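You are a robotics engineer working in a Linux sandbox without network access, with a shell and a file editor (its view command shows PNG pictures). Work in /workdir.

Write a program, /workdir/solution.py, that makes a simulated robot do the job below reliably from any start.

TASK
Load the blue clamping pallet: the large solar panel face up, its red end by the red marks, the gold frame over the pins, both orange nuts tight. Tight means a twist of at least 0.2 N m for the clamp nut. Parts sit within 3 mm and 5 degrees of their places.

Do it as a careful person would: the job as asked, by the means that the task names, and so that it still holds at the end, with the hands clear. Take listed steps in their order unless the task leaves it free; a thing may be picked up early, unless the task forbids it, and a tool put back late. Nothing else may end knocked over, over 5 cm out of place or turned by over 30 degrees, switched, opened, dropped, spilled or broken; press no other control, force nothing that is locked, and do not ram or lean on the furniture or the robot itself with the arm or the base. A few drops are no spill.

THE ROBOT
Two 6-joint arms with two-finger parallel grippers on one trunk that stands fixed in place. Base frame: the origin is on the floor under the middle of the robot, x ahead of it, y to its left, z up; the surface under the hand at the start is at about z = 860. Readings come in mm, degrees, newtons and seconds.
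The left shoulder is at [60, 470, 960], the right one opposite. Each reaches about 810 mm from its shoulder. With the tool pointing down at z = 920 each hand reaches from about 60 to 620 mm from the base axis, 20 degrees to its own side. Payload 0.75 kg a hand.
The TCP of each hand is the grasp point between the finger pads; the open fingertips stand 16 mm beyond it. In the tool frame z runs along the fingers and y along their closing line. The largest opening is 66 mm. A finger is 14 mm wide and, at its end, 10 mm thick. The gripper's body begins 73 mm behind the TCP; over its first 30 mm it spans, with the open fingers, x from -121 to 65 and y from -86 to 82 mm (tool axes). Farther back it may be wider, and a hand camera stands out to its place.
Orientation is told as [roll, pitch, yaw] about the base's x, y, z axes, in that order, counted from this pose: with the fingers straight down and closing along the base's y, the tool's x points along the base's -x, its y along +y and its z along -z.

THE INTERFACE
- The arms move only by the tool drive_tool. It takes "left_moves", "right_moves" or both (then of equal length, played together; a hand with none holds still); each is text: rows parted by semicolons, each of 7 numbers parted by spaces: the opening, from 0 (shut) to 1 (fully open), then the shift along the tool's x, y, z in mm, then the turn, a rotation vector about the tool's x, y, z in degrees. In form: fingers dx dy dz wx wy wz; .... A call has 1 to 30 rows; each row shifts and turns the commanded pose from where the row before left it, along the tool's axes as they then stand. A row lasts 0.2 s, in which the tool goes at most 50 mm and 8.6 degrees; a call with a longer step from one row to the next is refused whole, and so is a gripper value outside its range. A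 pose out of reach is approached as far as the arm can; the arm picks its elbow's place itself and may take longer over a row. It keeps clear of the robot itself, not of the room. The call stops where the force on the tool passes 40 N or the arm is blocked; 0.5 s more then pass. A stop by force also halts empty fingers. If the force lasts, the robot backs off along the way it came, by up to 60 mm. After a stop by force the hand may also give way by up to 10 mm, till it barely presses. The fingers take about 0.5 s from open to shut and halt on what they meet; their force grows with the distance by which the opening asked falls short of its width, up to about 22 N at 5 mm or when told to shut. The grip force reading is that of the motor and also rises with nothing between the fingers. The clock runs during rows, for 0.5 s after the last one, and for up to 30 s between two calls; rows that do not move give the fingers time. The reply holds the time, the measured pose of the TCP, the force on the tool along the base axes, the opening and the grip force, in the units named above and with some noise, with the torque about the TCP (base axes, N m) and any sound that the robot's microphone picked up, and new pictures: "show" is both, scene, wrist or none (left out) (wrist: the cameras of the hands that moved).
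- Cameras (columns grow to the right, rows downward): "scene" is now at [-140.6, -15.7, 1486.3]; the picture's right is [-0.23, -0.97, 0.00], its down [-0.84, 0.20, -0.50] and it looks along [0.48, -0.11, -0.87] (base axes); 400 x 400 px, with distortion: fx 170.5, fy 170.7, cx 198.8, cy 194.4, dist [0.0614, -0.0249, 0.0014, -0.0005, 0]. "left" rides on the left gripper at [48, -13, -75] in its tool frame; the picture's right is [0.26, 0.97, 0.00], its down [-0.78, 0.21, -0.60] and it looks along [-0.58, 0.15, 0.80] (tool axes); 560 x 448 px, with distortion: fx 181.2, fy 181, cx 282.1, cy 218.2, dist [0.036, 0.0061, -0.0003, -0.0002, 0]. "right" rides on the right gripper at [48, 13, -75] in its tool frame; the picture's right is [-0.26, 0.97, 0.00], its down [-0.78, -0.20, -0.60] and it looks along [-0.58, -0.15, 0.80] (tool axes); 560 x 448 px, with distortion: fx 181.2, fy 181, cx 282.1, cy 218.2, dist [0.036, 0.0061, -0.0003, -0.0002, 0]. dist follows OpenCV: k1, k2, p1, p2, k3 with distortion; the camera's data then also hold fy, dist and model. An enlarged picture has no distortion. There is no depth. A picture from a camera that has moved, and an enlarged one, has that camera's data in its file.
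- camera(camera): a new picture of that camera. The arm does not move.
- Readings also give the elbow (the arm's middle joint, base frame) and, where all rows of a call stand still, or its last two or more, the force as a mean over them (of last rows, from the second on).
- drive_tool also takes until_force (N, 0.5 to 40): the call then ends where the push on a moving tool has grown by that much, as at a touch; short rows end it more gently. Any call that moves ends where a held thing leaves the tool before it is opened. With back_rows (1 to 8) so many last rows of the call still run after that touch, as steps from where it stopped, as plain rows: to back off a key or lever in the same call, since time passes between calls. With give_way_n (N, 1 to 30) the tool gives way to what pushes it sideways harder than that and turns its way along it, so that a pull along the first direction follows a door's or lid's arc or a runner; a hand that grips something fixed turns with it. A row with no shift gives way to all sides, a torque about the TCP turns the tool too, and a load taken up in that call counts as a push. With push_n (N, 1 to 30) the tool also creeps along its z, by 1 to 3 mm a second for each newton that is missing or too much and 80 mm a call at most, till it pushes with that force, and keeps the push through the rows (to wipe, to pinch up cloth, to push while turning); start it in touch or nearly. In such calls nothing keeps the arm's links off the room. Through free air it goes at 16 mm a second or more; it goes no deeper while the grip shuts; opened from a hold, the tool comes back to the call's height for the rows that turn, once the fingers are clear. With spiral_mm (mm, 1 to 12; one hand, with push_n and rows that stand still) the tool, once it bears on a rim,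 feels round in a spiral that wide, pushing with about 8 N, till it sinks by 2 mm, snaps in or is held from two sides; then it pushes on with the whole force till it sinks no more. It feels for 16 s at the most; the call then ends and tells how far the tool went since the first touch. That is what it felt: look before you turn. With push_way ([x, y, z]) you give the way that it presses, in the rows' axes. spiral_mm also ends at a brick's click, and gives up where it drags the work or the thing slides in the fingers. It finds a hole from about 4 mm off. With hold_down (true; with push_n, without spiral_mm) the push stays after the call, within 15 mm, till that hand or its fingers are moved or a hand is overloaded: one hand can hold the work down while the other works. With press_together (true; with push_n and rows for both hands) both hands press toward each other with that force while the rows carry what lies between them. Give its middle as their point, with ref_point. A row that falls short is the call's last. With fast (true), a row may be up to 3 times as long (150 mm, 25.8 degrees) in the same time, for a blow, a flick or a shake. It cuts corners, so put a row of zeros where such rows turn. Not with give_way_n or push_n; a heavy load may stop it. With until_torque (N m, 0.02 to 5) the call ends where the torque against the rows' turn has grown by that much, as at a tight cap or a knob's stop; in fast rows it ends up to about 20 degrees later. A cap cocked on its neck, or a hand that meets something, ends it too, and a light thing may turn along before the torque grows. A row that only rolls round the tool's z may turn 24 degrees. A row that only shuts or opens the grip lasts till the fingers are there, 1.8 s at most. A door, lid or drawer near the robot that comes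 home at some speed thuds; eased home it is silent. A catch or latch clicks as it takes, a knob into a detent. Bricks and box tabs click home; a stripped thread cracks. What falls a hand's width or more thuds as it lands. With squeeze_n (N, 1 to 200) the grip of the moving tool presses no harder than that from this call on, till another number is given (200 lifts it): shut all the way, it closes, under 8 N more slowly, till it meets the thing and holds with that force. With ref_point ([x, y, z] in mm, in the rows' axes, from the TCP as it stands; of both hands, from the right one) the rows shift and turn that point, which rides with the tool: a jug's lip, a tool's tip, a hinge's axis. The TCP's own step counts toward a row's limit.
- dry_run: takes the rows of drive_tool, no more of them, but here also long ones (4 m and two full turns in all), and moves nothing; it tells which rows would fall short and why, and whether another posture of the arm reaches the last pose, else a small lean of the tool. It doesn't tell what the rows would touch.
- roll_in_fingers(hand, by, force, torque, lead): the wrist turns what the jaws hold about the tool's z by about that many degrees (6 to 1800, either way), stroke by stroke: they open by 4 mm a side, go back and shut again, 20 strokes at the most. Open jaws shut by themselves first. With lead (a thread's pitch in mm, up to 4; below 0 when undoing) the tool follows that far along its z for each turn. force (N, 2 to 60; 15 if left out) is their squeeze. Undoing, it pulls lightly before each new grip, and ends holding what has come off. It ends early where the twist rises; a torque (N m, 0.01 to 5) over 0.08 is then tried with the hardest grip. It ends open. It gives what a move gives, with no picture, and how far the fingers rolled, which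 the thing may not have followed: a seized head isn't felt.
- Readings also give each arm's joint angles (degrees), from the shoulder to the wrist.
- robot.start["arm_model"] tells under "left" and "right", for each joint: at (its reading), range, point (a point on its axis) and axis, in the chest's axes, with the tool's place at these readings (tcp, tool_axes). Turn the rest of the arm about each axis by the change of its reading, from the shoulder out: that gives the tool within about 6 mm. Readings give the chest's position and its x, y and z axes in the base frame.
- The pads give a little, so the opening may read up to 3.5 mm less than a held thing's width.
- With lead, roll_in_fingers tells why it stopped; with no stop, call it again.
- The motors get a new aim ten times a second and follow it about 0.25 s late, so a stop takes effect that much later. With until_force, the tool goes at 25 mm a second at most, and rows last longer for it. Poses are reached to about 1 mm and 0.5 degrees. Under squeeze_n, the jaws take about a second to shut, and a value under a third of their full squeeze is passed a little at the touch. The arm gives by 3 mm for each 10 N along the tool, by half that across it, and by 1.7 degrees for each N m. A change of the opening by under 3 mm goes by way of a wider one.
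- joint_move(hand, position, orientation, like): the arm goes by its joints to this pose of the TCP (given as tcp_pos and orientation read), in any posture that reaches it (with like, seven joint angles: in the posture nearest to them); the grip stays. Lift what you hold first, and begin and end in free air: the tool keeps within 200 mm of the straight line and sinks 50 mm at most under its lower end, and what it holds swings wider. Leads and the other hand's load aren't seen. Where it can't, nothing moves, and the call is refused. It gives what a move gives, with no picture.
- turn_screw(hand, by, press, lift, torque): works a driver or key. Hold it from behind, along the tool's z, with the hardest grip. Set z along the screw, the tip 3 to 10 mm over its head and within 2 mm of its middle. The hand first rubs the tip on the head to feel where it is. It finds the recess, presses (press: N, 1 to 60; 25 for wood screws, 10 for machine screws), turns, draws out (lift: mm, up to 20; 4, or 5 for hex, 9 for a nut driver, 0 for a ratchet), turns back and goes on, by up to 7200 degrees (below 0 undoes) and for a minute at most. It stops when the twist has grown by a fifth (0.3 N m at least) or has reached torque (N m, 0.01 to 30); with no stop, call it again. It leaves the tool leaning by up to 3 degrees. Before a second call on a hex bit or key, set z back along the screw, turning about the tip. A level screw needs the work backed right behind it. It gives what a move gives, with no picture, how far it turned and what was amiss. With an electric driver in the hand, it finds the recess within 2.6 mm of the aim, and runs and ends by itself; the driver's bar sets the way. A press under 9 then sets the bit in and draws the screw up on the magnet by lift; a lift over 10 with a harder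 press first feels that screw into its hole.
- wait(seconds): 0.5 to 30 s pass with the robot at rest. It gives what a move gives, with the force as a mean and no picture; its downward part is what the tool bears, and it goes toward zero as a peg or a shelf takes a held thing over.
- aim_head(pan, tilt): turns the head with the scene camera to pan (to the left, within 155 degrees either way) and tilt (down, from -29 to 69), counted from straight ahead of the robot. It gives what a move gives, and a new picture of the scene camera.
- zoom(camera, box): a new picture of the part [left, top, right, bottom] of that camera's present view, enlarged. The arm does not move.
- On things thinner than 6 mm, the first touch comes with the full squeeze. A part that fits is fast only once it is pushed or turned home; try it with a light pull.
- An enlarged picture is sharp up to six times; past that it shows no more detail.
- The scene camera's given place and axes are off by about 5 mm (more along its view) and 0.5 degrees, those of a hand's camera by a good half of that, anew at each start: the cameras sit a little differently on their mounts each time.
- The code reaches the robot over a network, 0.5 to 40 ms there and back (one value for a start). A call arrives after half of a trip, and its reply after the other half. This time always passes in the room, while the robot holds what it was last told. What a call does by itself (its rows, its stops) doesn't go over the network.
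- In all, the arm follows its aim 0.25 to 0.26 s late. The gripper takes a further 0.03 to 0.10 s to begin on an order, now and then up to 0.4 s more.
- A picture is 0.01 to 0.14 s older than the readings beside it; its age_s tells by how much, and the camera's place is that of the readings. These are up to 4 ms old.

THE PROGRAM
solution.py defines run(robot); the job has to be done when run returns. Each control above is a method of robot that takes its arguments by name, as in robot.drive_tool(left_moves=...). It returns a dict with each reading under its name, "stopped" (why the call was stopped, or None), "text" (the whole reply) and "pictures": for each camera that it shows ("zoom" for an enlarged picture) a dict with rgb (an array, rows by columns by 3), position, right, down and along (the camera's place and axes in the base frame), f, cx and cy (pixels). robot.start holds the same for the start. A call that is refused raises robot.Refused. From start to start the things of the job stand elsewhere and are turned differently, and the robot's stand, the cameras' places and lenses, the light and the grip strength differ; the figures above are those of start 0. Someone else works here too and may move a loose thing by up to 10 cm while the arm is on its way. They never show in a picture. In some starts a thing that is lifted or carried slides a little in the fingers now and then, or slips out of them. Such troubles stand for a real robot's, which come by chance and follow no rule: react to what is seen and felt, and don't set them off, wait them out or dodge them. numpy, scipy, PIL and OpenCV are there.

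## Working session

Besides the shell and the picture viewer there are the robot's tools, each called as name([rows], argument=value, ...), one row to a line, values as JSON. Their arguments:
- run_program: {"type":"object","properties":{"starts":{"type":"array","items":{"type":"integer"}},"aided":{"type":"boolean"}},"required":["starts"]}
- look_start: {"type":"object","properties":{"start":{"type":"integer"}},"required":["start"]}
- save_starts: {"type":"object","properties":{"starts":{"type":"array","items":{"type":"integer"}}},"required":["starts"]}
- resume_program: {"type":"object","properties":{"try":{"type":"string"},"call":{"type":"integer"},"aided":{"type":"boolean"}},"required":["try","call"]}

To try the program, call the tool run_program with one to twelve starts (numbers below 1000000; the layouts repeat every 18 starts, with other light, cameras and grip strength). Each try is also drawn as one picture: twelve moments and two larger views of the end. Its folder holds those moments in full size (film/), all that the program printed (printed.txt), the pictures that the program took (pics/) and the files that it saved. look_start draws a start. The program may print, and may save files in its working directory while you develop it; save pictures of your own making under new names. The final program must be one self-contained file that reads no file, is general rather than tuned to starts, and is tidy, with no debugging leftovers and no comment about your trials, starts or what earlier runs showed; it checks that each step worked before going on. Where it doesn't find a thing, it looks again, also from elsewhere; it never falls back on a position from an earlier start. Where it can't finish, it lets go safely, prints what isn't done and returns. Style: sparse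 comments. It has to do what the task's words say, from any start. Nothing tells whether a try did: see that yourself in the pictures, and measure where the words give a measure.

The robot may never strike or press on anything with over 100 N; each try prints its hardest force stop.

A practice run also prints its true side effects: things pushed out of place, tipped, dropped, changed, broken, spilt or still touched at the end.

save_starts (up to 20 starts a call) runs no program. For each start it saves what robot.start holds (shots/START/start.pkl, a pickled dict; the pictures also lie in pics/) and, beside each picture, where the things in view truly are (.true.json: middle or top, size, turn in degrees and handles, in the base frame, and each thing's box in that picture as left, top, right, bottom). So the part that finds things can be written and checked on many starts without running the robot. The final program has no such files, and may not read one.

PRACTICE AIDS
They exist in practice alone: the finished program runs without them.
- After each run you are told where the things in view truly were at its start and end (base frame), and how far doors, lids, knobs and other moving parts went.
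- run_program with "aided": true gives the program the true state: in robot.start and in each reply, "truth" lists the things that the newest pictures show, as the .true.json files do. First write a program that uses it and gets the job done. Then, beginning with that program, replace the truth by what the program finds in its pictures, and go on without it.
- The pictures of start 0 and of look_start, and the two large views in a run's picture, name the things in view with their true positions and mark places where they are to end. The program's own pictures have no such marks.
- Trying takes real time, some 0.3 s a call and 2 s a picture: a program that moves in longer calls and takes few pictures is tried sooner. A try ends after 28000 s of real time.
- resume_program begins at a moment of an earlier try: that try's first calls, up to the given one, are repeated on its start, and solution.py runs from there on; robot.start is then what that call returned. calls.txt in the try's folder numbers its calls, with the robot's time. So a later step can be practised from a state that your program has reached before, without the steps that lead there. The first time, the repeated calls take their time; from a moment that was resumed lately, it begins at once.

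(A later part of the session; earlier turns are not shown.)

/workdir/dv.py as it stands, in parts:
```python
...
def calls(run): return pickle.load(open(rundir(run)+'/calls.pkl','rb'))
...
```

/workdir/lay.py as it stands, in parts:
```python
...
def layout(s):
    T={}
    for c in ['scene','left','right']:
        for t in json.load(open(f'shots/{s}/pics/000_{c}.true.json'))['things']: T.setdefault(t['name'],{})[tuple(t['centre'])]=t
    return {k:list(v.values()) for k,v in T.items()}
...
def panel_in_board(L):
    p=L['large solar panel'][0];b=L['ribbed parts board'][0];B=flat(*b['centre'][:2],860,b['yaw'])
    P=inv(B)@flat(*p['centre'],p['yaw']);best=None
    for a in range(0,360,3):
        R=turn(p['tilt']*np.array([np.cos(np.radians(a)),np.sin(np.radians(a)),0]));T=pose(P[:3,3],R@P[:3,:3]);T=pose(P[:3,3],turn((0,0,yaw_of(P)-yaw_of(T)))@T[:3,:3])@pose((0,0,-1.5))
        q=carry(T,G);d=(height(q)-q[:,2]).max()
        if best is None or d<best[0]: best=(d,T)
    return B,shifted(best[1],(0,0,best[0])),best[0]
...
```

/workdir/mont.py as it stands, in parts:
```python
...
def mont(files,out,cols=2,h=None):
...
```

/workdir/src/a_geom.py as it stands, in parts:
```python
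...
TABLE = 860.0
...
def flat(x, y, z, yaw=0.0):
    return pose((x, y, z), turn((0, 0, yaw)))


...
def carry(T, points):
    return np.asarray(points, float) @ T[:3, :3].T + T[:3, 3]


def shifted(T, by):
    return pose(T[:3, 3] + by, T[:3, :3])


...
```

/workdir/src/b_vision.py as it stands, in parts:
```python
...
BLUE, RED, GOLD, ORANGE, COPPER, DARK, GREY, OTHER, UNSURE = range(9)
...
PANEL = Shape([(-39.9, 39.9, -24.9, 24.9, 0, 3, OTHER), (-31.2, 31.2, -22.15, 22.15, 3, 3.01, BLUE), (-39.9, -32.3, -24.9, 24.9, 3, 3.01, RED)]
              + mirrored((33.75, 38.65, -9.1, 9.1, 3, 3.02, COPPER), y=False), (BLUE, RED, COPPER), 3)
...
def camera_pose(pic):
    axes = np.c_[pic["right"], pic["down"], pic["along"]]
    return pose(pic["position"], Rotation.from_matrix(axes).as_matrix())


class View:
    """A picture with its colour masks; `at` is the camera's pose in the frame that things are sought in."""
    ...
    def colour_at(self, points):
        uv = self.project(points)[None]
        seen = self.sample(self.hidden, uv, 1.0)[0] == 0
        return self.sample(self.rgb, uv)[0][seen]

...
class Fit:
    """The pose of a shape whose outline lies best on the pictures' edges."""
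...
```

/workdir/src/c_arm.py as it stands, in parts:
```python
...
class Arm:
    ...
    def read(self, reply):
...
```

```bash
cd /workdir && cat src/exp.py; cat sv.py show.py dv.py lay.py map.py
```

```text
REPLAY=("016",135)
def grip_pose(x, tip, flip, lean):
    return pose((x, 0, tip + 7 * abs(np.sin(np.radians(lean)))), turn((0, 0, flip)) @ turn((0, -lean, 0)) @ DOWN) @ pose((0, 0, -TIP))
def true_pose(robot, name, k=0):
    t = truth(robot.start, name)[k]
    return flat(*t["centre"][:2], TABLE, t["yaw"])
def look(a, shape, T, hide=(), doubt=(15, 15, 15, 6, 6, 8), rough=False, name="", view=None):
    v = (view or a.view(carry(T, shape.corners * (1.3, 1.3, 1) if rough else shape.corners))).without(hide)
    if rough:
        x, y, z = T[:3, 3]
        T = search([v], shape, (x - 30, x + 30, y - 30, y + 30), z, np.arange(-12, 13, 4) + yaw_of(T))[0][1]
    f = Fit([v], shape, T, doubt)
    VIEWS[-1]["fits"].append((name, f.T, v.hidden))
    note(len(VIEWS) - 1, name, f.count, f.share, brief(f.T), f.spread)
    return f.T
def run(robot):
    arms = {h: Arm(robot, h) for h in SIDE}
    for a in arms.values(): a.park()
    a = arms["left"]; a.mount = a.find_camera()[1]
    P = true_pose(robot, "clamping pallet"); F = true_pose(robot, "clamp frame")
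    a.move(upright(P[0, 3] - 30, P[1, 3] + 30, 980, -45))
    P = a.learn(look(a, PALLET, P, rough=True, name="PALLET"), TABLE)
    P = a.learn(look(a, PALLET, P, name="PALLET"), TABLE)
    G = grip_pose(0, 1.5, 180, 0)
    a.move(raised(F @ G, 60))
    F = a.learn(look(a, FRAME, F, rough=True, name="FRAME"), TABLE)
    v = a.view(carry(F, FRAME.corners))
    note("key", [v.colour_at(carry(F, [(s * 48.1, s * 18, 8)])) for s in (1, -1)])
    a.lower(F @ G, 18)
    F = a.learn(look(a, FRAME, F, name="FRAME"), TABLE)
    note(a.lower(F @ G)); a.ease(); a.fingers(0); note("width", a.width, a.force)
    H = inv(a.at) @ look(a, FRAME, F, name="FRAME"); note(untwist(inv(H) @ inv(G)))
    a.move(raised(a.at, 55))
    H = inv(a.at) @ look(a, FRAME, a.at @ H, name="FRAME"); note(untwist(inv(H) @ inv(G)))
    seat = pose((0, 0, 20))
    a.move(raised(P @ seat @ inv(H), 45), step=15)
    for above in (32, 21, None):
        v = a.view(carry(P, PALLET.corners))
        H = inv(a.at) @ look(a, FRAME, a.at @ H, name="FRAME", view=v)
        P = look(a, PALLET, P, [carry(a.at @ H, s) for s in FRAME.solids], (3, 3, 1, .5, .5, 2), name="PALLET", view=v)
        note("rel", untwist(inv(P) @ a.at @ H))
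        if above: a.lower(P @ seat @ inv(H), above)
    note(a.lower(P @ seat @ inv(H), -2, 20)); a.ease()
    a.fingers(66); a.move(raised(a.at, 60))
    v = a.view(carry(P, PALLET.corners))
    F = look(a, FRAME, P @ seat, name="FRAME", view=v); P = look(a, PALLET_WITH_FRAME, P, name="PALLET_WITH_FRAME", view=v)
    note("rel", untwist(inv(P) @ F))
    N = true_pose(robot, "clamp nut")
    N = flat(*N[:3, 3], 0); G = grip_pose(0, 4, 0, 0); ND = (15, 15, 2, .2, .2, .2)
    a.opening = 38 / 66
    a.move(raised(N @ G, 50))
    N = look(a, NUT, N, doubt=ND, rough=True, name="NUT")
    N = look(a, NUT, N, doubt=ND, name="NUT")
    a.lower(N @ G, 16)
    N = look(a, NUT, N, doubt=ND, name="NUT")
    a.lower(N @ G); a.ease()
    N = look(a, NUT, N, doubt=ND, name="NUT")
    a.fingers(0); note("width", a.width, a.force)
    a.move(raised(a.at, 60))
    H = inv(a.at) @ look(a, NUT, a.at @ inv(G), doubt=ND, name="NUT"); note(H[:3, 3])
    seat = flat(STUD_X, 0, STUD_TOP, 180 - 30)
    a.move(raised(P @ seat @ inv(H), 25), step=15)
    for above in (14, 5, None):
        H = inv(a.at) @ look(a, NUT, a.at @ H, doubt=ND, name="NUT")
        P = look(a, PALLET_WITH_FRAME, P, [carry(a.at @ H, NUT.corners)], (3, 3, 1, .5, .5, 2), name="PALLET_WITH_FRAME")
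        note("rel", untwist(inv(P) @ a.at @ H))
        if above: a.lower(P @ seat @ inv(H), above)
    note(a.lower(P @ seat @ inv(H), -5, 10))
    note("rel", untwist(inv(P) @ a.at @ H))
    a.view(carry(P, PALLET.corners))
    def st(w):
        note(w, untwist(inv(P) @ a.at @ H)[:3], a.joints[5], a.width, a.force, a.reply["left_wrist_torque"], a.aim[:3, 3] - forward("left", a.joints)[:3, 3], [t["centre"] + [t["yaw"]] for t in a.reply.get("truth", []) if t["name"] in ("clamp nut", "clamping pallet")])
    def roll(by, step=20, **o):
        n = int(abs(by) / step) + 1
        return a.send([a.aim @ pose((0, 0, 0), turn((0, 0, by * k / n))) for k in range(1, n + 1)], **o)
    def lag(z):
        here = forward("left", a.joints)
        a.go([pose(here[:3, 3] + (0, 0, z), a.aim[:3, :3])])
    lag(-4); st("eased")
    roll(-160 - a.joints[5], show="wrist"); st("back")
    level = P[2, 3] + 36 + TIP
    for k in range(7):
        stopped = roll(160 - a.joints[5], until_torque=0.12, show="wrist"); st("turned")
        if stopped: break
        goal = a.at[:3, 3].copy(); goal[2] = level
        if k == 0: lag(4); st("eased")
        a.fingers(38); st("open")
        roll(-160 - a.joints[5]); st("back")
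        for _ in range(6):
            d = goal - a.at[:3, 3]
            if np.hypot(*d[:2]) < 1.2 and abs(d[2]) < 2: break
            a.go([shifted(a.aim, d)]); st("fix")
        a.fingers(0); st("shut")
    def regrip():
        goal = a.at[:3, 3].copy(); goal[2] = P[2, 3] + 37 + TIP
        lag(4); a.fingers(34)
        for _ in range(10):
            d = goal - a.at[:3, 3]
            if np.hypot(*d[:2]) < 1.2 and abs(d[2]) < 1.5: break
            a.go([shifted(a.aim, d)])
        a.fingers(0); st("shut")
    for tq in (0.1, 0.15, 0.2, 0.25, 0.3, 0.35):
        regrip(); a.go([raised(a.aim, forward("left", a.joints)[2, 3] - a.aim[2, 3] - 6)], ); st("press")
        roll(45, 4, until_torque=tq, show="wrist"); st("turn %s" % tq)
    regrip(); r = a.read(robot.roll_in_fingers(hand="left", by=60, force=60, torque=0.3, lead=0.01)); print(r["text"][-200:])
    a.view(); st("end")
exec(open('lay.py').read().split("if __name__")[0])
quiet='-v' not in sys.argv
if quiet: note=lambda *a:None
N={'pallet':'clamping pallet','frame':'clamp frame','panel':'large solar panel','nut':'clamp nut','board':'ribbed parts board'}
for s in [int(a) for a in sys.argv[1:] if a!='-v']:
    c=calls(f'010_start{s}');L=layout(s)
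    pics=[r['pictures']['zoom'] for n,k,r in c if n=='zoom' and k['camera']=='scene']
    vs=[View(p,camera_pose(p)) for p in pics];b=Bench(None);t=time.time()
    m=b.survey(vs);print('==',s,'front',b.front,'missing',[p.name for p in m],round(time.time()-t,1))
    for p in b.parts:
        if p.T is not None:
            t=min(L[N[p.name]],key=lambda t:np.hypot(*(t['centre'][:2]-p.T[:2,3])))
            print('   ',p.name,(p.T[:2,3]-t['centre'][:2]).round(0),round(p.T[2,3]-860),round(wrap(yaw_of(p.T)-t['yaw'])),round(tilt_of(p.T)-t['tilt']),end=';')
    print()
exec(open('/workdir/dv.py').read())
vs=views(sys.argv[1]);raw='raw' in sys.argv
ims=[]
for k in [int(a) for a in sys.argv[2:] if a!='raw']:
    v=vs[k];im=up(v.pic['rgb'][...,::-1] if raw else draw(v,[(globals()[n],T,h) for n,T,h in v.d['fits']]))
    cv2.putText(im,str(k),(5,20),0,.7,(0,0,255),2);ims.append(im)
mont(ims,'/workdir/tmp/a.png',min(3,len(ims)) if len(ims)!=4 else 2)
import pickle,json,sys,time,glob
for _f in ['a_geom','b_vision','c_arm','dev_note']+sorted(f.split('/')[-1][:-3] for f in glob.glob('/workdir/src/d_*.py')):
    exec(compile(open(f'/workdir/src/{_f}.py').read(),_f,'exec'))
from mont import mont
def draw(view,items,scale=1):
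    im=np.clip(view.rgb[...,::-1],0,255).astype(np.uint8).copy()
    im[view.hidden>0]=(im[view.hidden>0]*.8+np.array([40,0,40])).astype(np.uint8)
    if scale!=1: im=cv2.resize(im,None,fx=scale,fy=scale,interpolation=cv2.INTER_CUBIC)
    for shape,T,*hid in items:
        v=copy.copy(view)
        if hid: v.hidden=hid[0]
        p,uv,n,off=match_edges(v,shape,T,3)
        for q,o in zip(view.project(carry(T,p)),off):
            cv2.circle(im,tuple(int(round(v)) for v in (q+.5)*scale-.5),1,(0,255,0) if abs(o)<1.2 else (0,255,255) if np.isfinite(o) else (0,0,255),-1)
    return im
def rundir(run):
    g=glob.glob(f'/workdir/runs/{run}') or sorted(glob.glob(f'/workdir/runs/{run}*'));return g[0]
def views(run):
    out=[]
    for d in pickle.load(open(rundir(run)+'/views.pkl','rb')):
        v=View(d['pic'],d['at']);v.hidden=d['hidden'];v.d=d;out.append(v)
    return out
def calls(run): return pickle.load(open(rundir(run)+'/calls.pkl','rb'))
def up(im): return im[::-1,::-1].copy()
exec(open('dv.py').read())
from scipy.optimize import minimize
def layout(s):
    T={}
    for c in ['scene','left','right']:
        for t in json.load(open(f'shots/{s}/pics/000_{c}.true.json'))['things']: T.setdefault(t['name'],{})[tuple(t['centre'])]=t
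    return {k:list(v.values()) for k,v in T.items()}
def height(p):
    x,y=np.abs(p[:,0]),np.abs(p[:,1])
    return np.where((x<70)&(y>22)&(y<28),14,np.where((x<75)&(y<50),4,0))
G=np.array([(x,y,0) for x in np.linspace(-40,40,81) for y in np.linspace(-25,25,51)])
def panel_in_board(L):
    p=L['large solar panel'][0];b=L['ribbed parts board'][0];B=flat(*b['centre'][:2],860,b['yaw'])
    P=inv(B)@flat(*p['centre'],p['yaw']);best=None
    for a in range(0,360,3):
        R=turn(p['tilt']*np.array([np.cos(np.radians(a)),np.sin(np.radians(a)),0]));T=pose(P[:3,3],R@P[:3,:3]);T=pose(P[:3,3],turn((0,0,yaw_of(P)-yaw_of(T)))@T[:3,:3])@pose((0,0,-1.5))
        q=carry(T,G);d=(height(q)-q[:,2]).max()
        if best is None or d<best[0]: best=(d,T)
    return B,shifted(best[1],(0,0,best[0])),best[0]
if __name__=='__main__':
  ims=[]
  for s in range(18):
    L=layout(s)
    if 'ribbed parts board' not in L: continue
    B,T,d=panel_in_board(L)
    out=[]
    for x in (-30,-20,-10,0,10,20,30):
        deep=[]
        for sd in (1,-1):
            f=np.array([(x+a,sd*b,0) for a in np.linspace(-8,8,9) for b in np.linspace(25,38,14)]);q=carry(T,f)
            deep.append(3-(height(q)-q[:,2]).max())
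        out.append(min(deep))
    print(s,np.r_[T[:3,3],yaw_of(T),np.degrees(T[2,:2])].round(0),round(d,1),'bite',np.array(out).round(1))
exec(open('lay.py').read().split("if __name__")[0])
def draw_layout(s,extra=None):
    L=layout(s);im=np.full((330,560,3),255,np.uint8)
    def px(p): p=np.atleast_2d(p);return np.c_[280-p[:,1]*.55,330-(p[:,0]-180)*.55].round().astype(np.int32)
    for h in SIDE:
        a=np.linspace(-np.pi/2,np.pi/2,90)
        for r in (560,590): cv2.polylines(im,[px(np.c_[60+r*np.cos(a),470*SIDE[h]+r*np.sin(a)])],False,(200,200,200),1)
    col={'clamp frame':(0,180,220),'clamp nut':(0,100,255),'clamping pallet':(255,0,0),'large solar panel':(100,0,100),'ribbed parts board':(90,90,90)}
    for k,v in L.items():
        for t in v:
            c=t.get('centre');sz=t.get('size') or [14,14,1]
            T=flat(c[0],c[1],0,t.get('yaw') or 0)
            q=carry(T,[(sz[0]/2*i,sz[1]/2*j,0) for i,j in((1,1),(1,-1),(-1,-1),(-1,1))])
            cv2.polylines(im,[px(q)],True,col.get(k,(0,150,0)),1)
            if k in('clamping pallet','large solar panel','clamp frame'): cv2.line(im,tuple(px(T[:3,3])[0]),tuple(px(carry(T,(sz[0]/2,0,0)))[0]),col[k],1)
    if extra: extra(im,px)
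    cv2.putText(im,str(s),(5,20),0,.7,(0,0,0),2)
    return im
if __name__=='__main__':
    mont([draw_layout(s) for s in range(18)],'tmp/map.png',3)
```

View /workdir/start0/pics/000_scene.png

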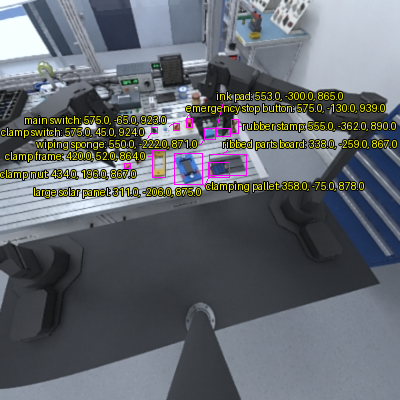

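```bash
cd /workdir && python3 map.py && python3 lay.py && python3 - <<'E'
exec(open('lay.py').read().split("if __name__")[0])
for s in range(18):
    L=layout(s)
    print(s,*[ (k.split()[-1],[int(v) for v in t['centre'][:2]],int(t.get('yaw') or 0)) for k in ['clamping pallet','clamp frame','large solar panel','ribbed parts board','clamp nut','emergency stop button'] for t in L.get(k,[])])
print(sorted({k for s in range(18) for k in layout(s)}))
E
```

```text
0 [-52. -28.  14.  10.   4.  21.] 0.4 bite [0.6 1.2 1.9 2.5 3.2 3.8 4.1]
1 [  34.  -39.   11. -168.   -4.  -18.] 0.1 bite [ 3.1  2.4  1.7  1.   0.3 -0.3 -1. ]
2 [-17.  90.   2. 103.  -3.   0.] -0.4 bite [2.9 5.7 5.2 4.7 4.1 3.6 3.1]
3 [ 41. -22.  14. 153.  -6.  11.] 0.5 bite [ 9.   6.6  5.6  4.6  3.5 -7.5 -8.3]
4 [ -5. -47.  10.  67.  11.   5.] 0.6 bite [2.7 4.7 6.6 3.1 3.1 3.4 3. ]
5 [ -16.  -52.    8. -168.   -3.  -14.] 0.4 bite [3.1 2.6 2.1 1.6 1.1 0.6 0.1]
6 [-45.  13.  14. 136.   0.   0.] 0.5 bite [ 3.  3.  3.  3. 13. 13. 13.]
7 [  3. 111.   0.  -3.   0.   0.] 0.5 bite [3. 3. 3. 3. 3. 3. 3.]
8 [-33. -55.   8. 166.   3. -13.] 0.2 bite [0.4 1.  1.5 2.1 2.6 3.1 3.4]
9 [-46. -51.   9. -78. -12.   2.] -0.4 bite [3.5 2.9 2.9 8.1 7.2 5.2 3.1]
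10 [ 46. 117.   0. 175.   0.   0.] 0.5 bite [3. 3. 3. 3. 3. 3. 3.]
11 [  35.  -73.    3. -146.   -2.   -4.] -0.7 bite [-5.3 -5.1  3.4  3.1  2.8  2.5  2.2]
12 [ -1. -81.   3. -65.  -4.   0.] 0.3 bite [3.4 3.1 3.1 5.2 4.5 3.8 3.1]
13 [ 16. -16.  14.  35.   0.   0.] 0.5 bite [13. 13. 13. 13.  3.  3.  3.]
14 [ 11.  73.   3. -16.   1.  -5.] 0.1 bite [ 1.9  2.   2.1  2.2  2.3  2.4 -4.8]
15 [  5. -56.   4. 180.   0.  -9.] -0.6 bite [-2.7 -2.7 -2.7 -2.7 -2.7 -2.7 -2.7]
16 [-31.  61.   8. -33.   5.  -9.] 0.4 bite [1.  2.  3.  3.6 3.5 3.4 3.4]
0 ('pallet', [358, -75], 7) ('frame', [420, 52], -8) ('panel', [311, -206], -82) ('board', [338, -259], -92) ('nut', [450, 145], 6) ('nut', [434, 196], -55) ('button', [575, -130], 0)
1 ('pallet', [426, 39], -78) ('frame', [551, 50], 79) ('panel', [403, -198], 76) ('board', [453, -185], -116) ('nut', [447, 208], -37) ('nut', [573, 273], -64) ('button', [675, -30], 0)
2 ('pallet', [501, 54], 81) ('frame', [350, 107], 71) ('panel', [494, -188], 20) ('board', [407, -216], -83) ('nut', [343, 241], 117) ('nut', [410, 249], -102) ('button', [625, -30], 0)
3 ('pallet', [373, -68], 17) ('frame', [411, 69], -11) ('panel', [308, -323], 61) ('board', [331, -283], -92) ('nut', [395, 197], 176) ('nut', [461, 155], -3) ('button', [575, -130], 0)
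4 ('pallet', [552, -3], -124) ('frame', [565, 171], 179) ('panel', [457, -212], -21) ('board', [504, -215], -88) ('nut', [489, 254], 125) ('nut', [423, 270], -144)
5 ('pallet', [332, 39], -114) ('frame', [425, 211], 174) ('panel', [338, -197], 114) ('board', [393, -202], -78) ('nut', [287, 230], 169) ('nut', [333, 290], 87) ('button', [575, -30], 0)
6 ('pallet', [336, 29], 105) ('frame', [446, 162], 88) ('panel', [383, -160], 35) ('board', [362, -202], -101) ('nut', [382, 231], 74) ('nut', [288, 258], 15) ('button', [575, -80], 0)
7 ('pallet', [323, -24], -77) ('frame', [399, 165], -12) ('panel', [471, -213], -93) ('board', [360, -210], -90) ('nut', [346, 281], 21) ('nut', [409, 273], 26) ('button', [575, -80], 0)
8 ('pallet', [471, -78], -103) ('frame', [508, 84], -9) ('panel', [449, -280], 99) ('board', [513, -289], -67) ('nut', [445, 210], 85) ('nut', [551, 226], -142) ('button', [675, -130], 0)
9 ('pallet', [474, 65], 15) ('frame', [478, 246], 16) ('panel', [428, -95], -149) ('board', [492, -122], -71) ('nut', [399, 375], -143) ('nut', [494, 444], 171) ('button', [675, 20], 0)
10 ('pallet', [418, 18], -40) ('frame', [450, 203], 1) ('panel', [527, -206], 85) ('board', [410, -160], -90) ('nut', [400, 368], -64) ('nut', [335, 314], 50) ('button', [625, -30], 0)
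11 ('pallet', [377, 45], -86) ('frame', [397, 192], -4) ('panel', [382, -181], 126) ('board', [454, -143], -88) ('nut', [343, 325], 64) ('nut', [396, 259], -177) ('button', [625, -30], 0)
12 ('pallet', [407, 51], -176) ('frame', [417, 184], 149) ('panel', [281, -129], -149) ('board', [362, -121], -84) ('nut', [294, 137], -153) ('nut', [304, 218], 65) ('button', [575, 20], 0)
13 ('pallet', [373, -23], -39) ('frame', [369, 163], 166) ('panel', [379, -253], -50) ('board', [394, -236], -85) ('nut', [354, 253], -78) ('nut', [446, 257], -7) ('button', [575, -80], 0)
14 ('pallet', [389, 36], 106) ('frame', [356, 230], -130) ('panel', [399, -192], -99) ('board', [325, -190], -83) ('nut', [454, 384], 73) ('nut', [466, 239], -75) ('button', [575, -30], 0)
15 ('pallet', [401, -69], 64) ('frame', [386, 104], 14) ('panel', [340, -280], 66) ('board', [393, -298], -114) ('nut', [265, 230], 162) ('nut', [455, 251], 51) ('button', [575, -130], 0)
16 ('pallet', [376, 121], -148) ('frame', [351, 278], 160) ('panel', [400, -38], -92) ('board', [363, -96], -59) ('nut', [372, 414], 83) ('nut', [475, 316], -120) ('button', [575, 20], 0)
17 ('pallet', [426, 0], -89) ('frame', [411, 193], -93) ('panel', [510, -144], 102) ('nut', [398, 346], 97) ('nut', [480, 262], 179)
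['antistatic brush', 'belt switch', 'clamp frame', 'clamp nut', 'clamp switch', 'clamping pallet', 'emergency stop button', 'ink pad', 'large solar panel', 'main switch', 'pass bin', 'reset button', 'ribbed parts board', 'rubber stamp', 'stopper switch', 'test button', 'wiping sponge']
```

View /workdir/tmp/map.png

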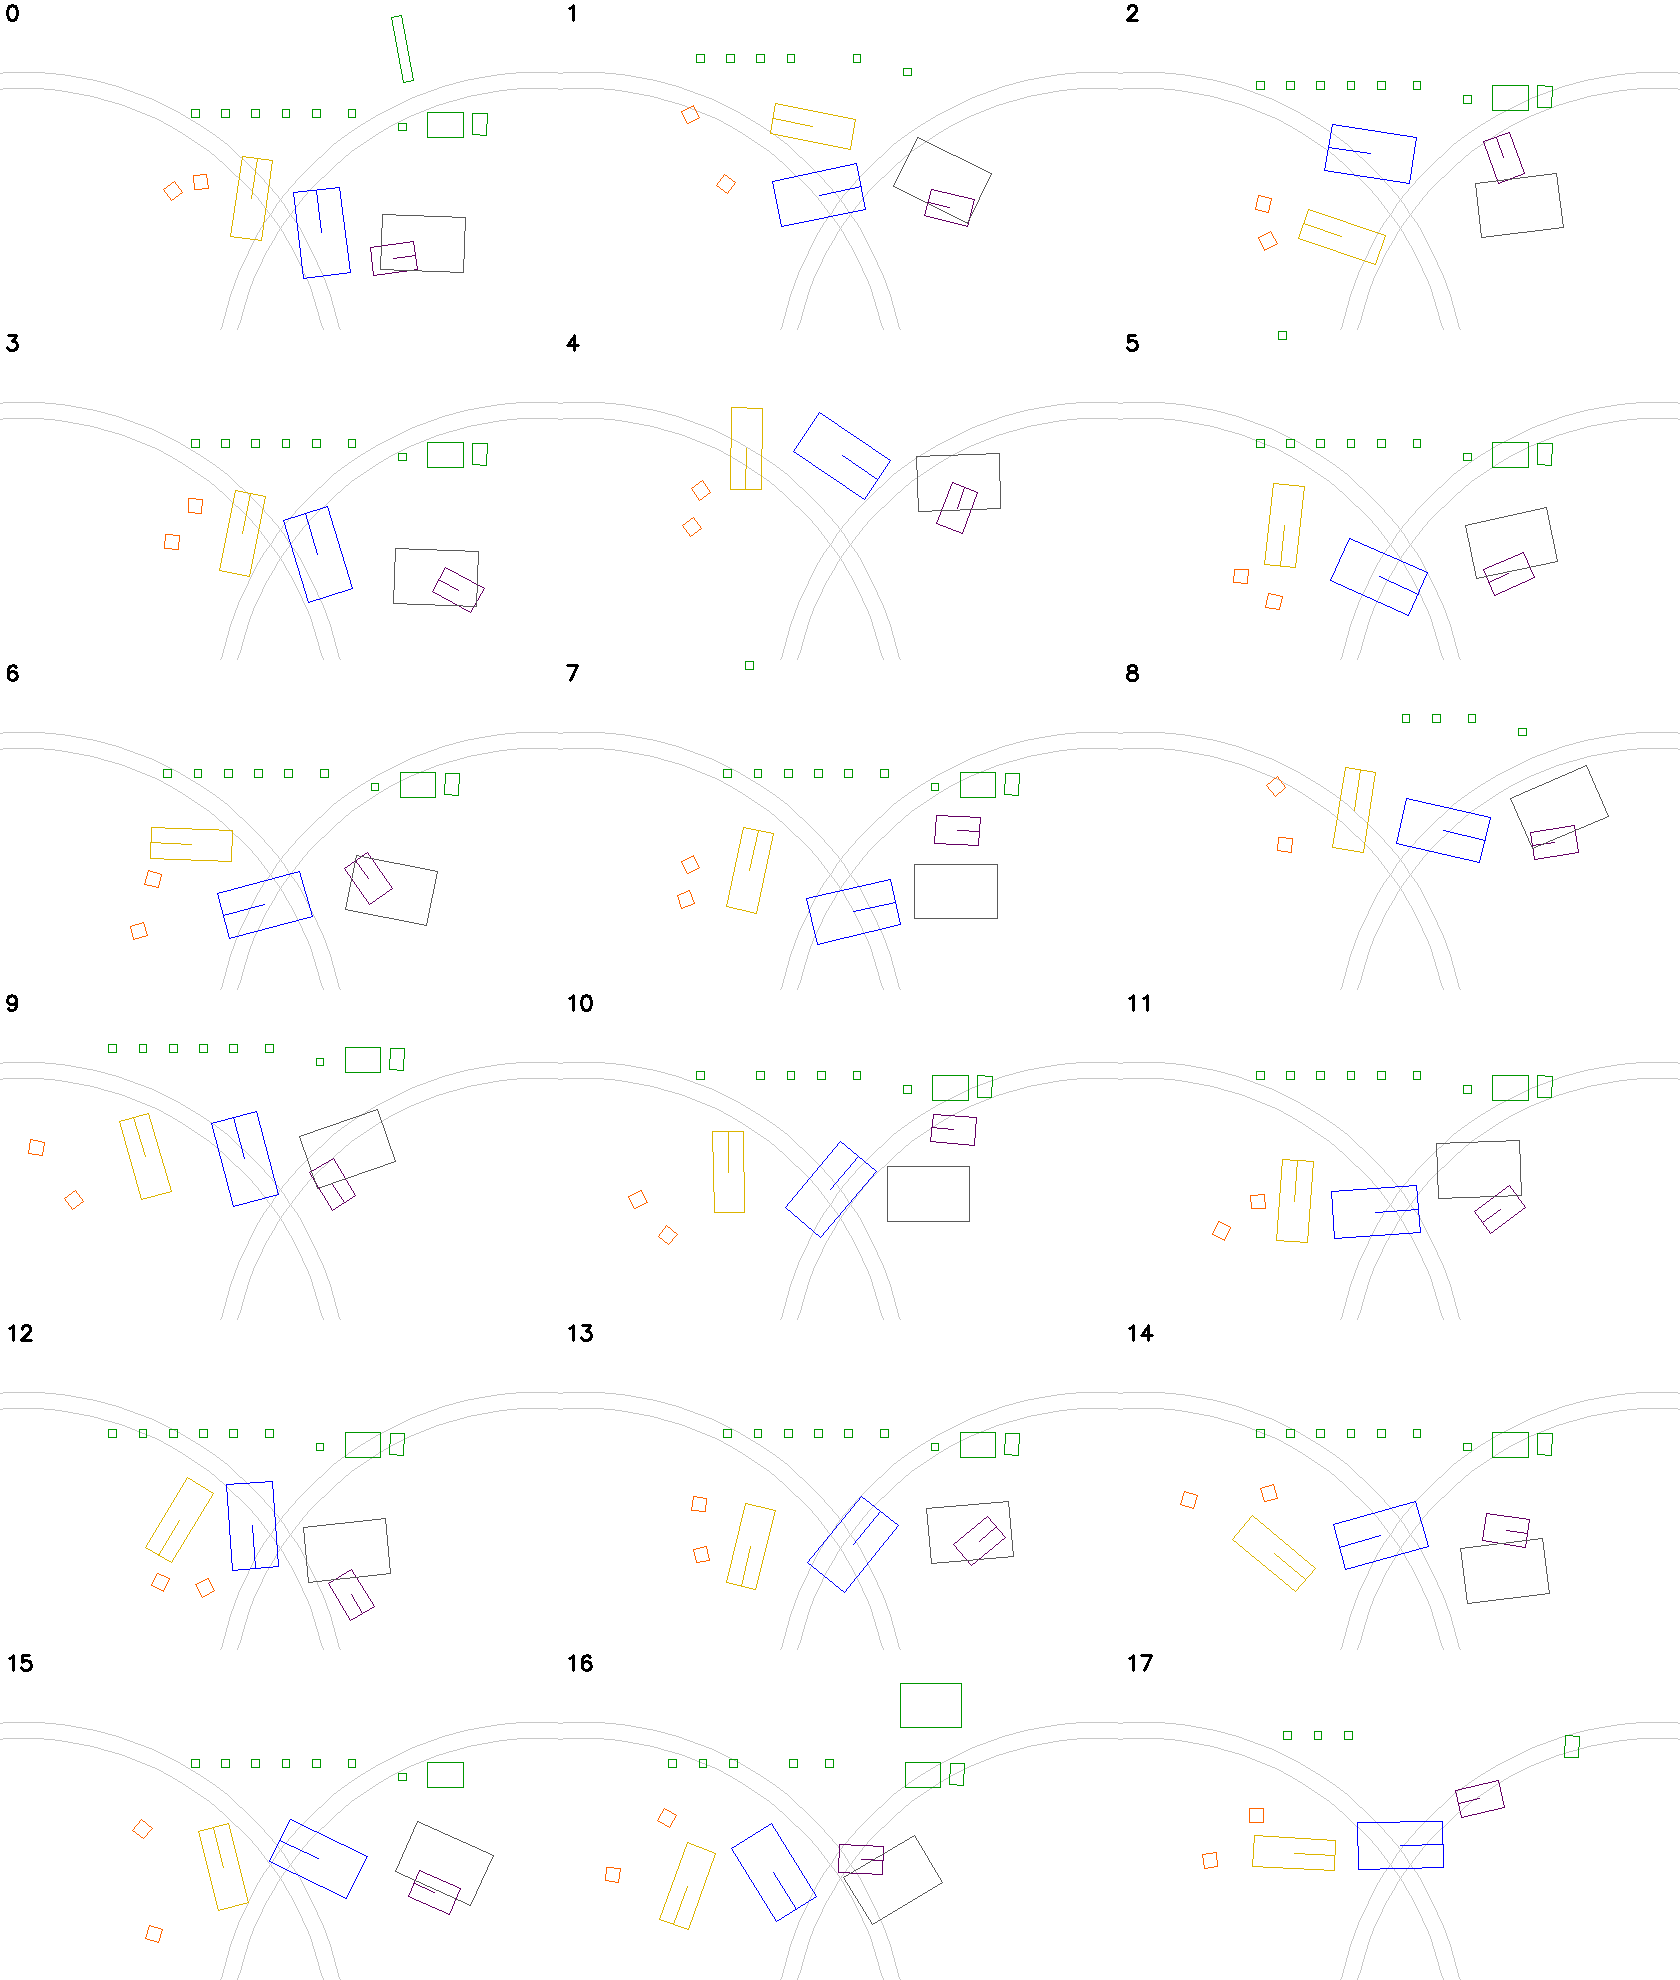

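```bash
cd /workdir && python3 sv.py 5 9 -v; ls runs | head -60; python3 - <<'E'
exec(open('lay.py').read().split("if __name__")[0])
ims=[]
for s in (5,9):
    c=calls(f'010_start{s}')
    pics=[r['pictures']['zoom'] for n,k,r in c if n=='zoom' and k['camera']=='scene']
    for p in pics[:2]:
        v=View(p,camera_pose(p)); ims.append(p['rgb'][...,::-1].copy())
    v=View(pics[0],camera_pose(pics[0]))
    ims.append(np.dstack([v.masks[BLUE],v.masks[GREY],v.masks[RED]]).astype(np.uint8)*255)
mont(ims,'tmp/a.png',3)
E
```

```text
#0 front 231.0
#0   seek pallet [(0.66, array([ 331.,   50.,    0., -115.])), (0.14, array([323.,  28.,   0.,  70.]))]
#0   fit pallet -1 662 0.89 [ 331.     48.53   -0.92 -113.34    0.27    0.8 ] [0.36 0.57 0.85 0.26 0.26 0.2 ]
#0   seek frame [(0.95, array([419., 218.,   0., 175.])), (0.28, array([397., 220.,   0., 175.]))]
#0   fit frame -1 753 0.99 [420.74 219.54   0.01 174.63   0.02  -0.01] [0.8  0.42 0.93 0.34 0.19 0.16]
#0   seek panel [(0.68, array([ 347., -188.,    0.,  110.])), (0.28, array([ 325., -190.,    0.,   90.]))]
#0   fit panel -1 315 0.93 [ 345.24 -188.05    1.82  115.    -14.16   -5.29] [3.18 1.56 6.28 2.03 1.27 0.4 ]
#0   seek nut [(0.92, array([327., 296.,   0.,   0.])), (0.91, array([281., 236.,   0.,   0.]))]
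#0   fit nut -1 144 1.0 [330.47 297.67  -0.18  -3.96   0.07   0.05] [0.78 0.59 0.99 0.5  0.5  7.68]
#0   seek nut [(0.91, array([281., 236.,   0.,   0.])), (0.0, array([357., 208.,   0.,   0.]))]
#0   fit nut -1 144 1.0 [285.25 237.73  -0.17  -3.34   0.06   0.03] [0.72 0.5  0.99 0.5  0.5  7.76]
#0   seek board [(0.79, array([ 249., -356.,    0.,    0.])), (0.78, array([ 275., -356.,    0.,    0.]))]
#0   fit board -1 98 0.3 [ 259.27 -356.78   -0.05    0.64    0.02   -0.02] [1.08 0.59 0.99 0.48 0.47 0.47]
== 5 front 231.0 missing ['board'] 2.5
    pallet [-1. 10.] -1 1 1;    frame [-4.  9.] 0 1 0;    panel [7. 9.] 2 1 1;    nut [-3.  8.] 0 -91 0;    nut [-2.  8.] 0 -172 0;
#0 front 335.0
#0   seek pallet [(0.66, array([477.,  60.,   0.,  15.])), (0.22, array([ 397.,   40.,    0., -165.]))]
#0   fit pallet -1 315 0.84 [475.01  59.48   0.21  14.27  -0.36  -0.32] [0.92 0.23 0.96 0.35 0.2  0.21]
#0   seek frame [(0.9, array([ 479.,  240.,    0., -165.])), (0.28, array([501., 246.,   0.,  15.]))]
#0   fit frame -1 490 1.0 [ 482.2   242.06    0.58 -164.9    -0.52   -0.33] [0.98 0.18 0.95 0.42 0.17 0.22]
#0   seek panel [(0.22, array([ 431., -106.,    0.,   25.])), (0.03, array([ 409., -112.,    0.,    0.]))]
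#0   fit panel -1 124 0.3 [ 437.33 -101.32    1.93   26.71   -5.72    0.01] [ 7.71  5.07 10.91  2.28  7.53  3.54]
#0   seek panel [(0.45, array([407.01,  41.48,  15.  , 110.  ])), (0.21, array([401.01,  63.48,  15.  , -75.  ])), (0.46, array([395.01,  41.48,  30.  , 110.  ])), (0.17, array([389.01,  63.48,  30.  , -75.  ]))]
#0   fit panel -1 86 0.23 [394.44  40.06  25.6  108.72   1.06  -4.95] [ 2.53  8.83  9.68 10.77  3.23  2.99]
#0   seek nut [(0.9, array([399., 370.,   0.,   0.])), (0.89, array([495., 438.,   0.,   0.]))]
#0   fit nut -1 144 1.0 [404.4  373.21  -0.11  -0.09   0.06   0.05] [0.89 0.65 0.99 0.5  0.49 8.  ]
#0   seek nut [(0.89, array([495., 438.,   0.,   0.])), (0.0, array([437.,  40.,   0.,   0.]))]
#0   fit nut -1 144 1.0 [501.05 442.2   -0.12  -0.24   0.09   0.06] [1.05 0.77 0.99 0.49 0.49 8.  ]
#0   seek board [(0.58, array([ 493., -128.,    0.,  110.])), (0.49, array([ 499., -150.,    0.,  105.]))]
#0   fit board -1 447 0.78 [ 489.83 -128.87    1.21  108.15   -2.03   -0.32] [0.53 0.79 0.96 0.25 0.26 0.28]
== 9 front 335.0 missing ['panel'] 2.4
    pallet [ 1. -6.] 0 -1 0;    frame [ 4. -4.] 1 -1 1;    nut [ 5. -2.] 0 143 0;    nut [ 7. -2.] 0 -171 0;    board [-2. -7.] 1 179 2;
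002_start1
003_start0
004_start0
005_start0
006_start0
007_start0
008_start0
009_start5
009_start6
010_start0
010_start1
010_start15
010_start16
010_start2
010_start3
010_start4
010_start5
010_start8
010_start9
011_start15
012_start15
013_start15
014_start16
015_start16
016_start16
017_start16
018_start16
```

View /workdir/tmp/a.png

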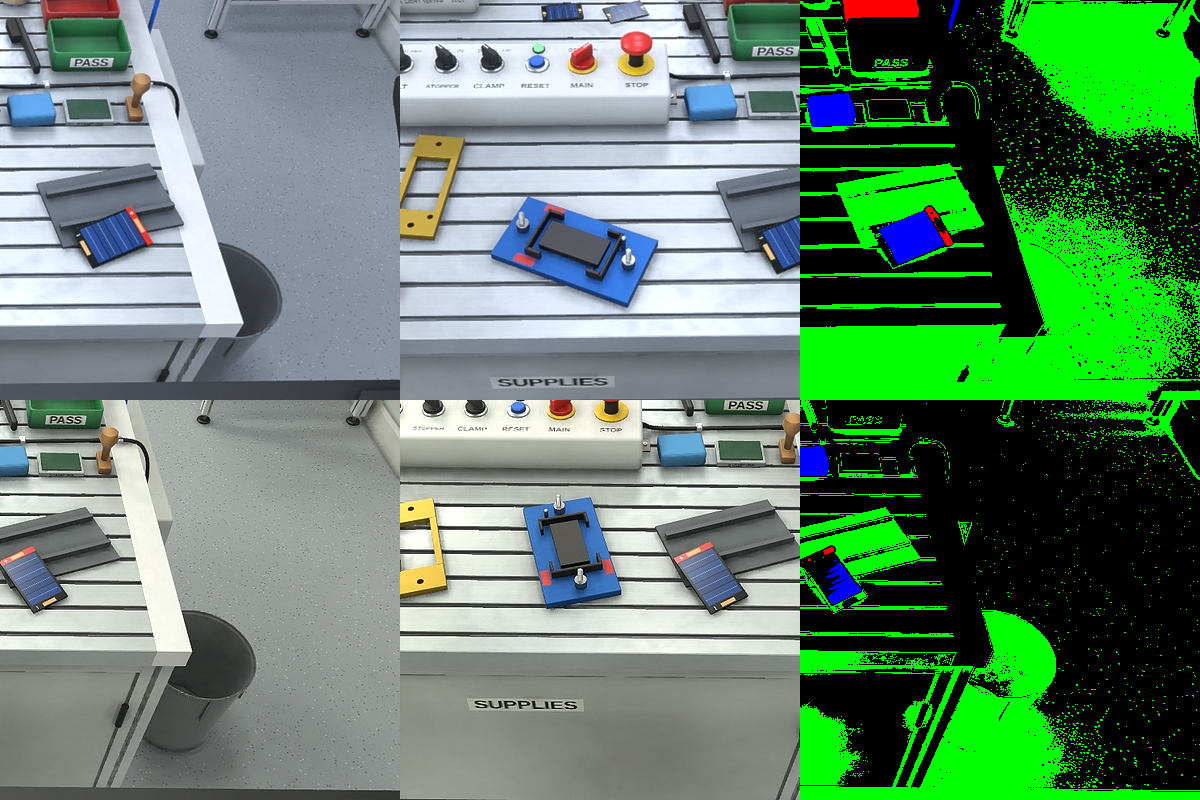

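```bash
cd /workdir && python3 - <<'E'
exec(open('lay.py').read().split("if __name__")[0])
def uv(c):
    r,g,b=np.log(c+12).T; return np.c_[r-g,g-b]
for s in (0,1,2,3,4,5,8,9,15,16):
    c=calls(f'010_start{s}');L=layout(s)
    pics=[r['pictures']['zoom'] for n,k,r in c if n=='zoom' and k['camera']=='scene']
    vs=[View(p,camera_pose(p)) for p in pics]
    B,T,d=panel_in_board(L);T=B@T@flat(0,0,0,180)
    best=max((Fit(vs,PANEL,shifted(T,(dx,dy,0)),(15,15,2,2,2,3)) for dx in (-6,0,6) for dy in (-6,0,6)),key=lambda f:f.count);T=best.T
    cell=np.array([(x,y,3) for x in np.linspace(-27,27,12) for y in np.linspace(-18,18,9)])
    red=np.array([(-36,y,3) for y in (-21,-18,-15,15,18,21)])
    cop=np.array([(36,y,3) for y in (-5,0,5)])
    tab=np.array([(x,y,TABLE) for x in np.linspace(400,500,20) for y in np.linspace(-100,300,20)])
    o=[]
    for pts in (cell,red,cop,tab):
        q=uv(np.vstack([v.colour_at(carry(T,pts) if pts is not tab else pts) for v in vs]))
        o.append(np.percentile(q,[15,85],axis=0).T.round(2).tolist())
    print(s,round(best.share,2),*o)
E
```

```text
0 0.6 [[-0.32, -0.19], [-0.47, -0.33]] [[-0.07, -0.02], [0.03, 0.06]] [[0.27, 0.28], [0.37, 0.38]] [[-0.02, 0.02], [-0.03, 0.01]]
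1 0.4 [[-0.3, -0.2], [-0.47, -0.36]] [[-0.03, 0.01], [0.02, 0.05]] [[0.29, 0.29], [0.41, 0.42]] [[-0.39, 0.01], [-0.42, 0.0]]
2 0.58 [[-0.32, -0.19], [-0.48, -0.36]] [[0.0, 0.01], [0.01, 0.04]] [[0.26, 0.3], [0.3, 0.31]] [[-0.01, 0.0], [-0.01, 0.0]]
3 0.38 [[-0.31, -0.23], [-0.48, -0.35]] [[-0.02, 0.0], [0.04, 0.06]] [[0.26, 0.27], [0.41, 0.41]] [[-0.01, 0.04], [-0.04, 0.02]]
4 0.75 [[-0.29, -0.18], [-0.43, -0.33]] [[-0.04, -0.01], [0.02, 0.04]] [[0.24, 0.28], [0.3, 0.31]] [[-0.01, 0.02], [-0.02, 0.02]]
5 0.49 [[-0.41, -0.27], [-0.52, -0.37]] [[-0.08, -0.02], [0.02, 0.07]] [[0.29, 0.3], [0.42, 0.43]] [[-0.01, 0.01], [-0.01, 0.04]]
8 0.49 [[-0.41, -0.29], [-0.53, -0.41]] [[-0.05, -0.02], [0.05, 0.09]] [[0.29, 0.29], [0.39, 0.41]] [[-0.01, 0.03], [-0.02, 0.02]]
9 0.41 [[-0.19, -0.09], [-0.38, -0.24]] [[-0.02, 0.01], [0.0, 0.04]] [[0.21, 0.23], [0.24, 0.26]] [[-0.06, 0.03], [-0.19, 0.03]]
15 0.33 [[-0.18, -0.08], [-0.38, -0.21]] [[0.02, 0.02], [0.01, 0.02]] [[0.26, 0.26], [0.4, 0.41]] [[-0.01, 0.03], [-0.02, 0.02]]
16 0.27 [[-0.27, -0.16], [-0.45, -0.32]] [[-0.01, 0.02], [0.01, 0.03]] [[0.28, 0.3], [0.4, 0.41]] [[-0.05, 0.01], [-0.06, 0.01]]
```

```bash
cd /workdir && cat > tmp/col.py <<'E'
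exec(open('lay.py').read().split("if __name__")[0])
def uv(c):
    r,g,b=np.log(c+12).T; return np.c_[r-g,g-b]
for s in (0,1,2,3,4,5,8,9,15,16):
    c=calls(f'010_start{s}');L=layout(s)
    pics=[r['pictures']['zoom'] for n,k,r in c if n=='zoom' and k['camera']=='scene']
    vs=[View(p,camera_pose(p)) for p in pics]
    B,T,d=panel_in_board(L);T=B@T
    best=max((Fit(vs,PANEL,shifted(T,(dx,dy,0)),(15,15,2,2,2,3)) for dx in (-6,0,6) for dy in (-6,0,6)),key=lambda f:f.count);T=best.T
    cell=np.array([(x,y,3) for x in np.linspace(-27,27,12) for y in np.linspace(-18,18,9)])
    red=np.array([(-36,y,3) for y in (-21,-18,-15,15,18,21)])
    cop=np.array([(36,y,3) for y in (-5,0,5)])
    o=[]
    for pts in (cell,red,cop):
        q=uv(np.vstack([v.colour_at(carry(T,pts)) for v in vs]))
        o.append(np.percentile(q,[15,85],axis=0).T.round(2).tolist())
    print(s,round(best.share,2),*o)
E
python3 tmp/col.py
```

```text
0 0.83 [[-0.32, -0.2], [-0.46, -0.35]] [[0.47, 1.15], [0.05, 0.12]] [[0.24, 0.24], [0.41, 0.42]]
1 0.83 [[-0.3, -0.2], [-0.47, -0.36]] [[0.67, 1.24], [0.1, 0.16]] [[0.23, 0.24], [0.38, 0.41]]
2 0.8 [[-0.3, -0.19], [-0.47, -0.37]] [[0.88, 1.13], [0.1, 0.14]] [[0.08, 0.12], [0.24, 0.26]]
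3 0.71 [[-0.31, -0.23], [-0.48, -0.36]] [[0.47, 1.2], [0.08, 0.13]] [[0.23, 0.23], [0.4, 0.4]]
4 0.94 [[-0.26, -0.16], [-0.42, -0.31]] [[0.6, 0.99], [0.05, 0.09]] [[0.16, 0.17], [0.3, 0.33]]
5 0.95 [[-0.41, -0.28], [-0.52, -0.37]] [[0.57, 1.33], [0.1, 0.21]] [[0.21, 0.22], [0.39, 0.41]]
8 0.79 [[-0.42, -0.31], [-0.54, -0.42]] [[0.67, 1.29], [0.08, 0.21]] [[0.17, 0.17], [0.3, 0.31]]
9 0.57 [[-0.19, -0.09], [-0.38, -0.24]] [[0.24, 0.83], [0.0, 0.06]] [[0.22, 0.23], [0.35, 0.38]]
15 0.48 [[-0.19, -0.08], [-0.38, -0.21]] [[0.51, 1.13], [0.05, 0.14]] [[0.13, 0.13], [0.19, 0.2]]
16 0.7 [[-0.28, -0.16], [-0.45, -0.32]] [[0.53, 1.27], [0.06, 0.15]] [[0.19, 0.21], [0.27, 0.29]]
```

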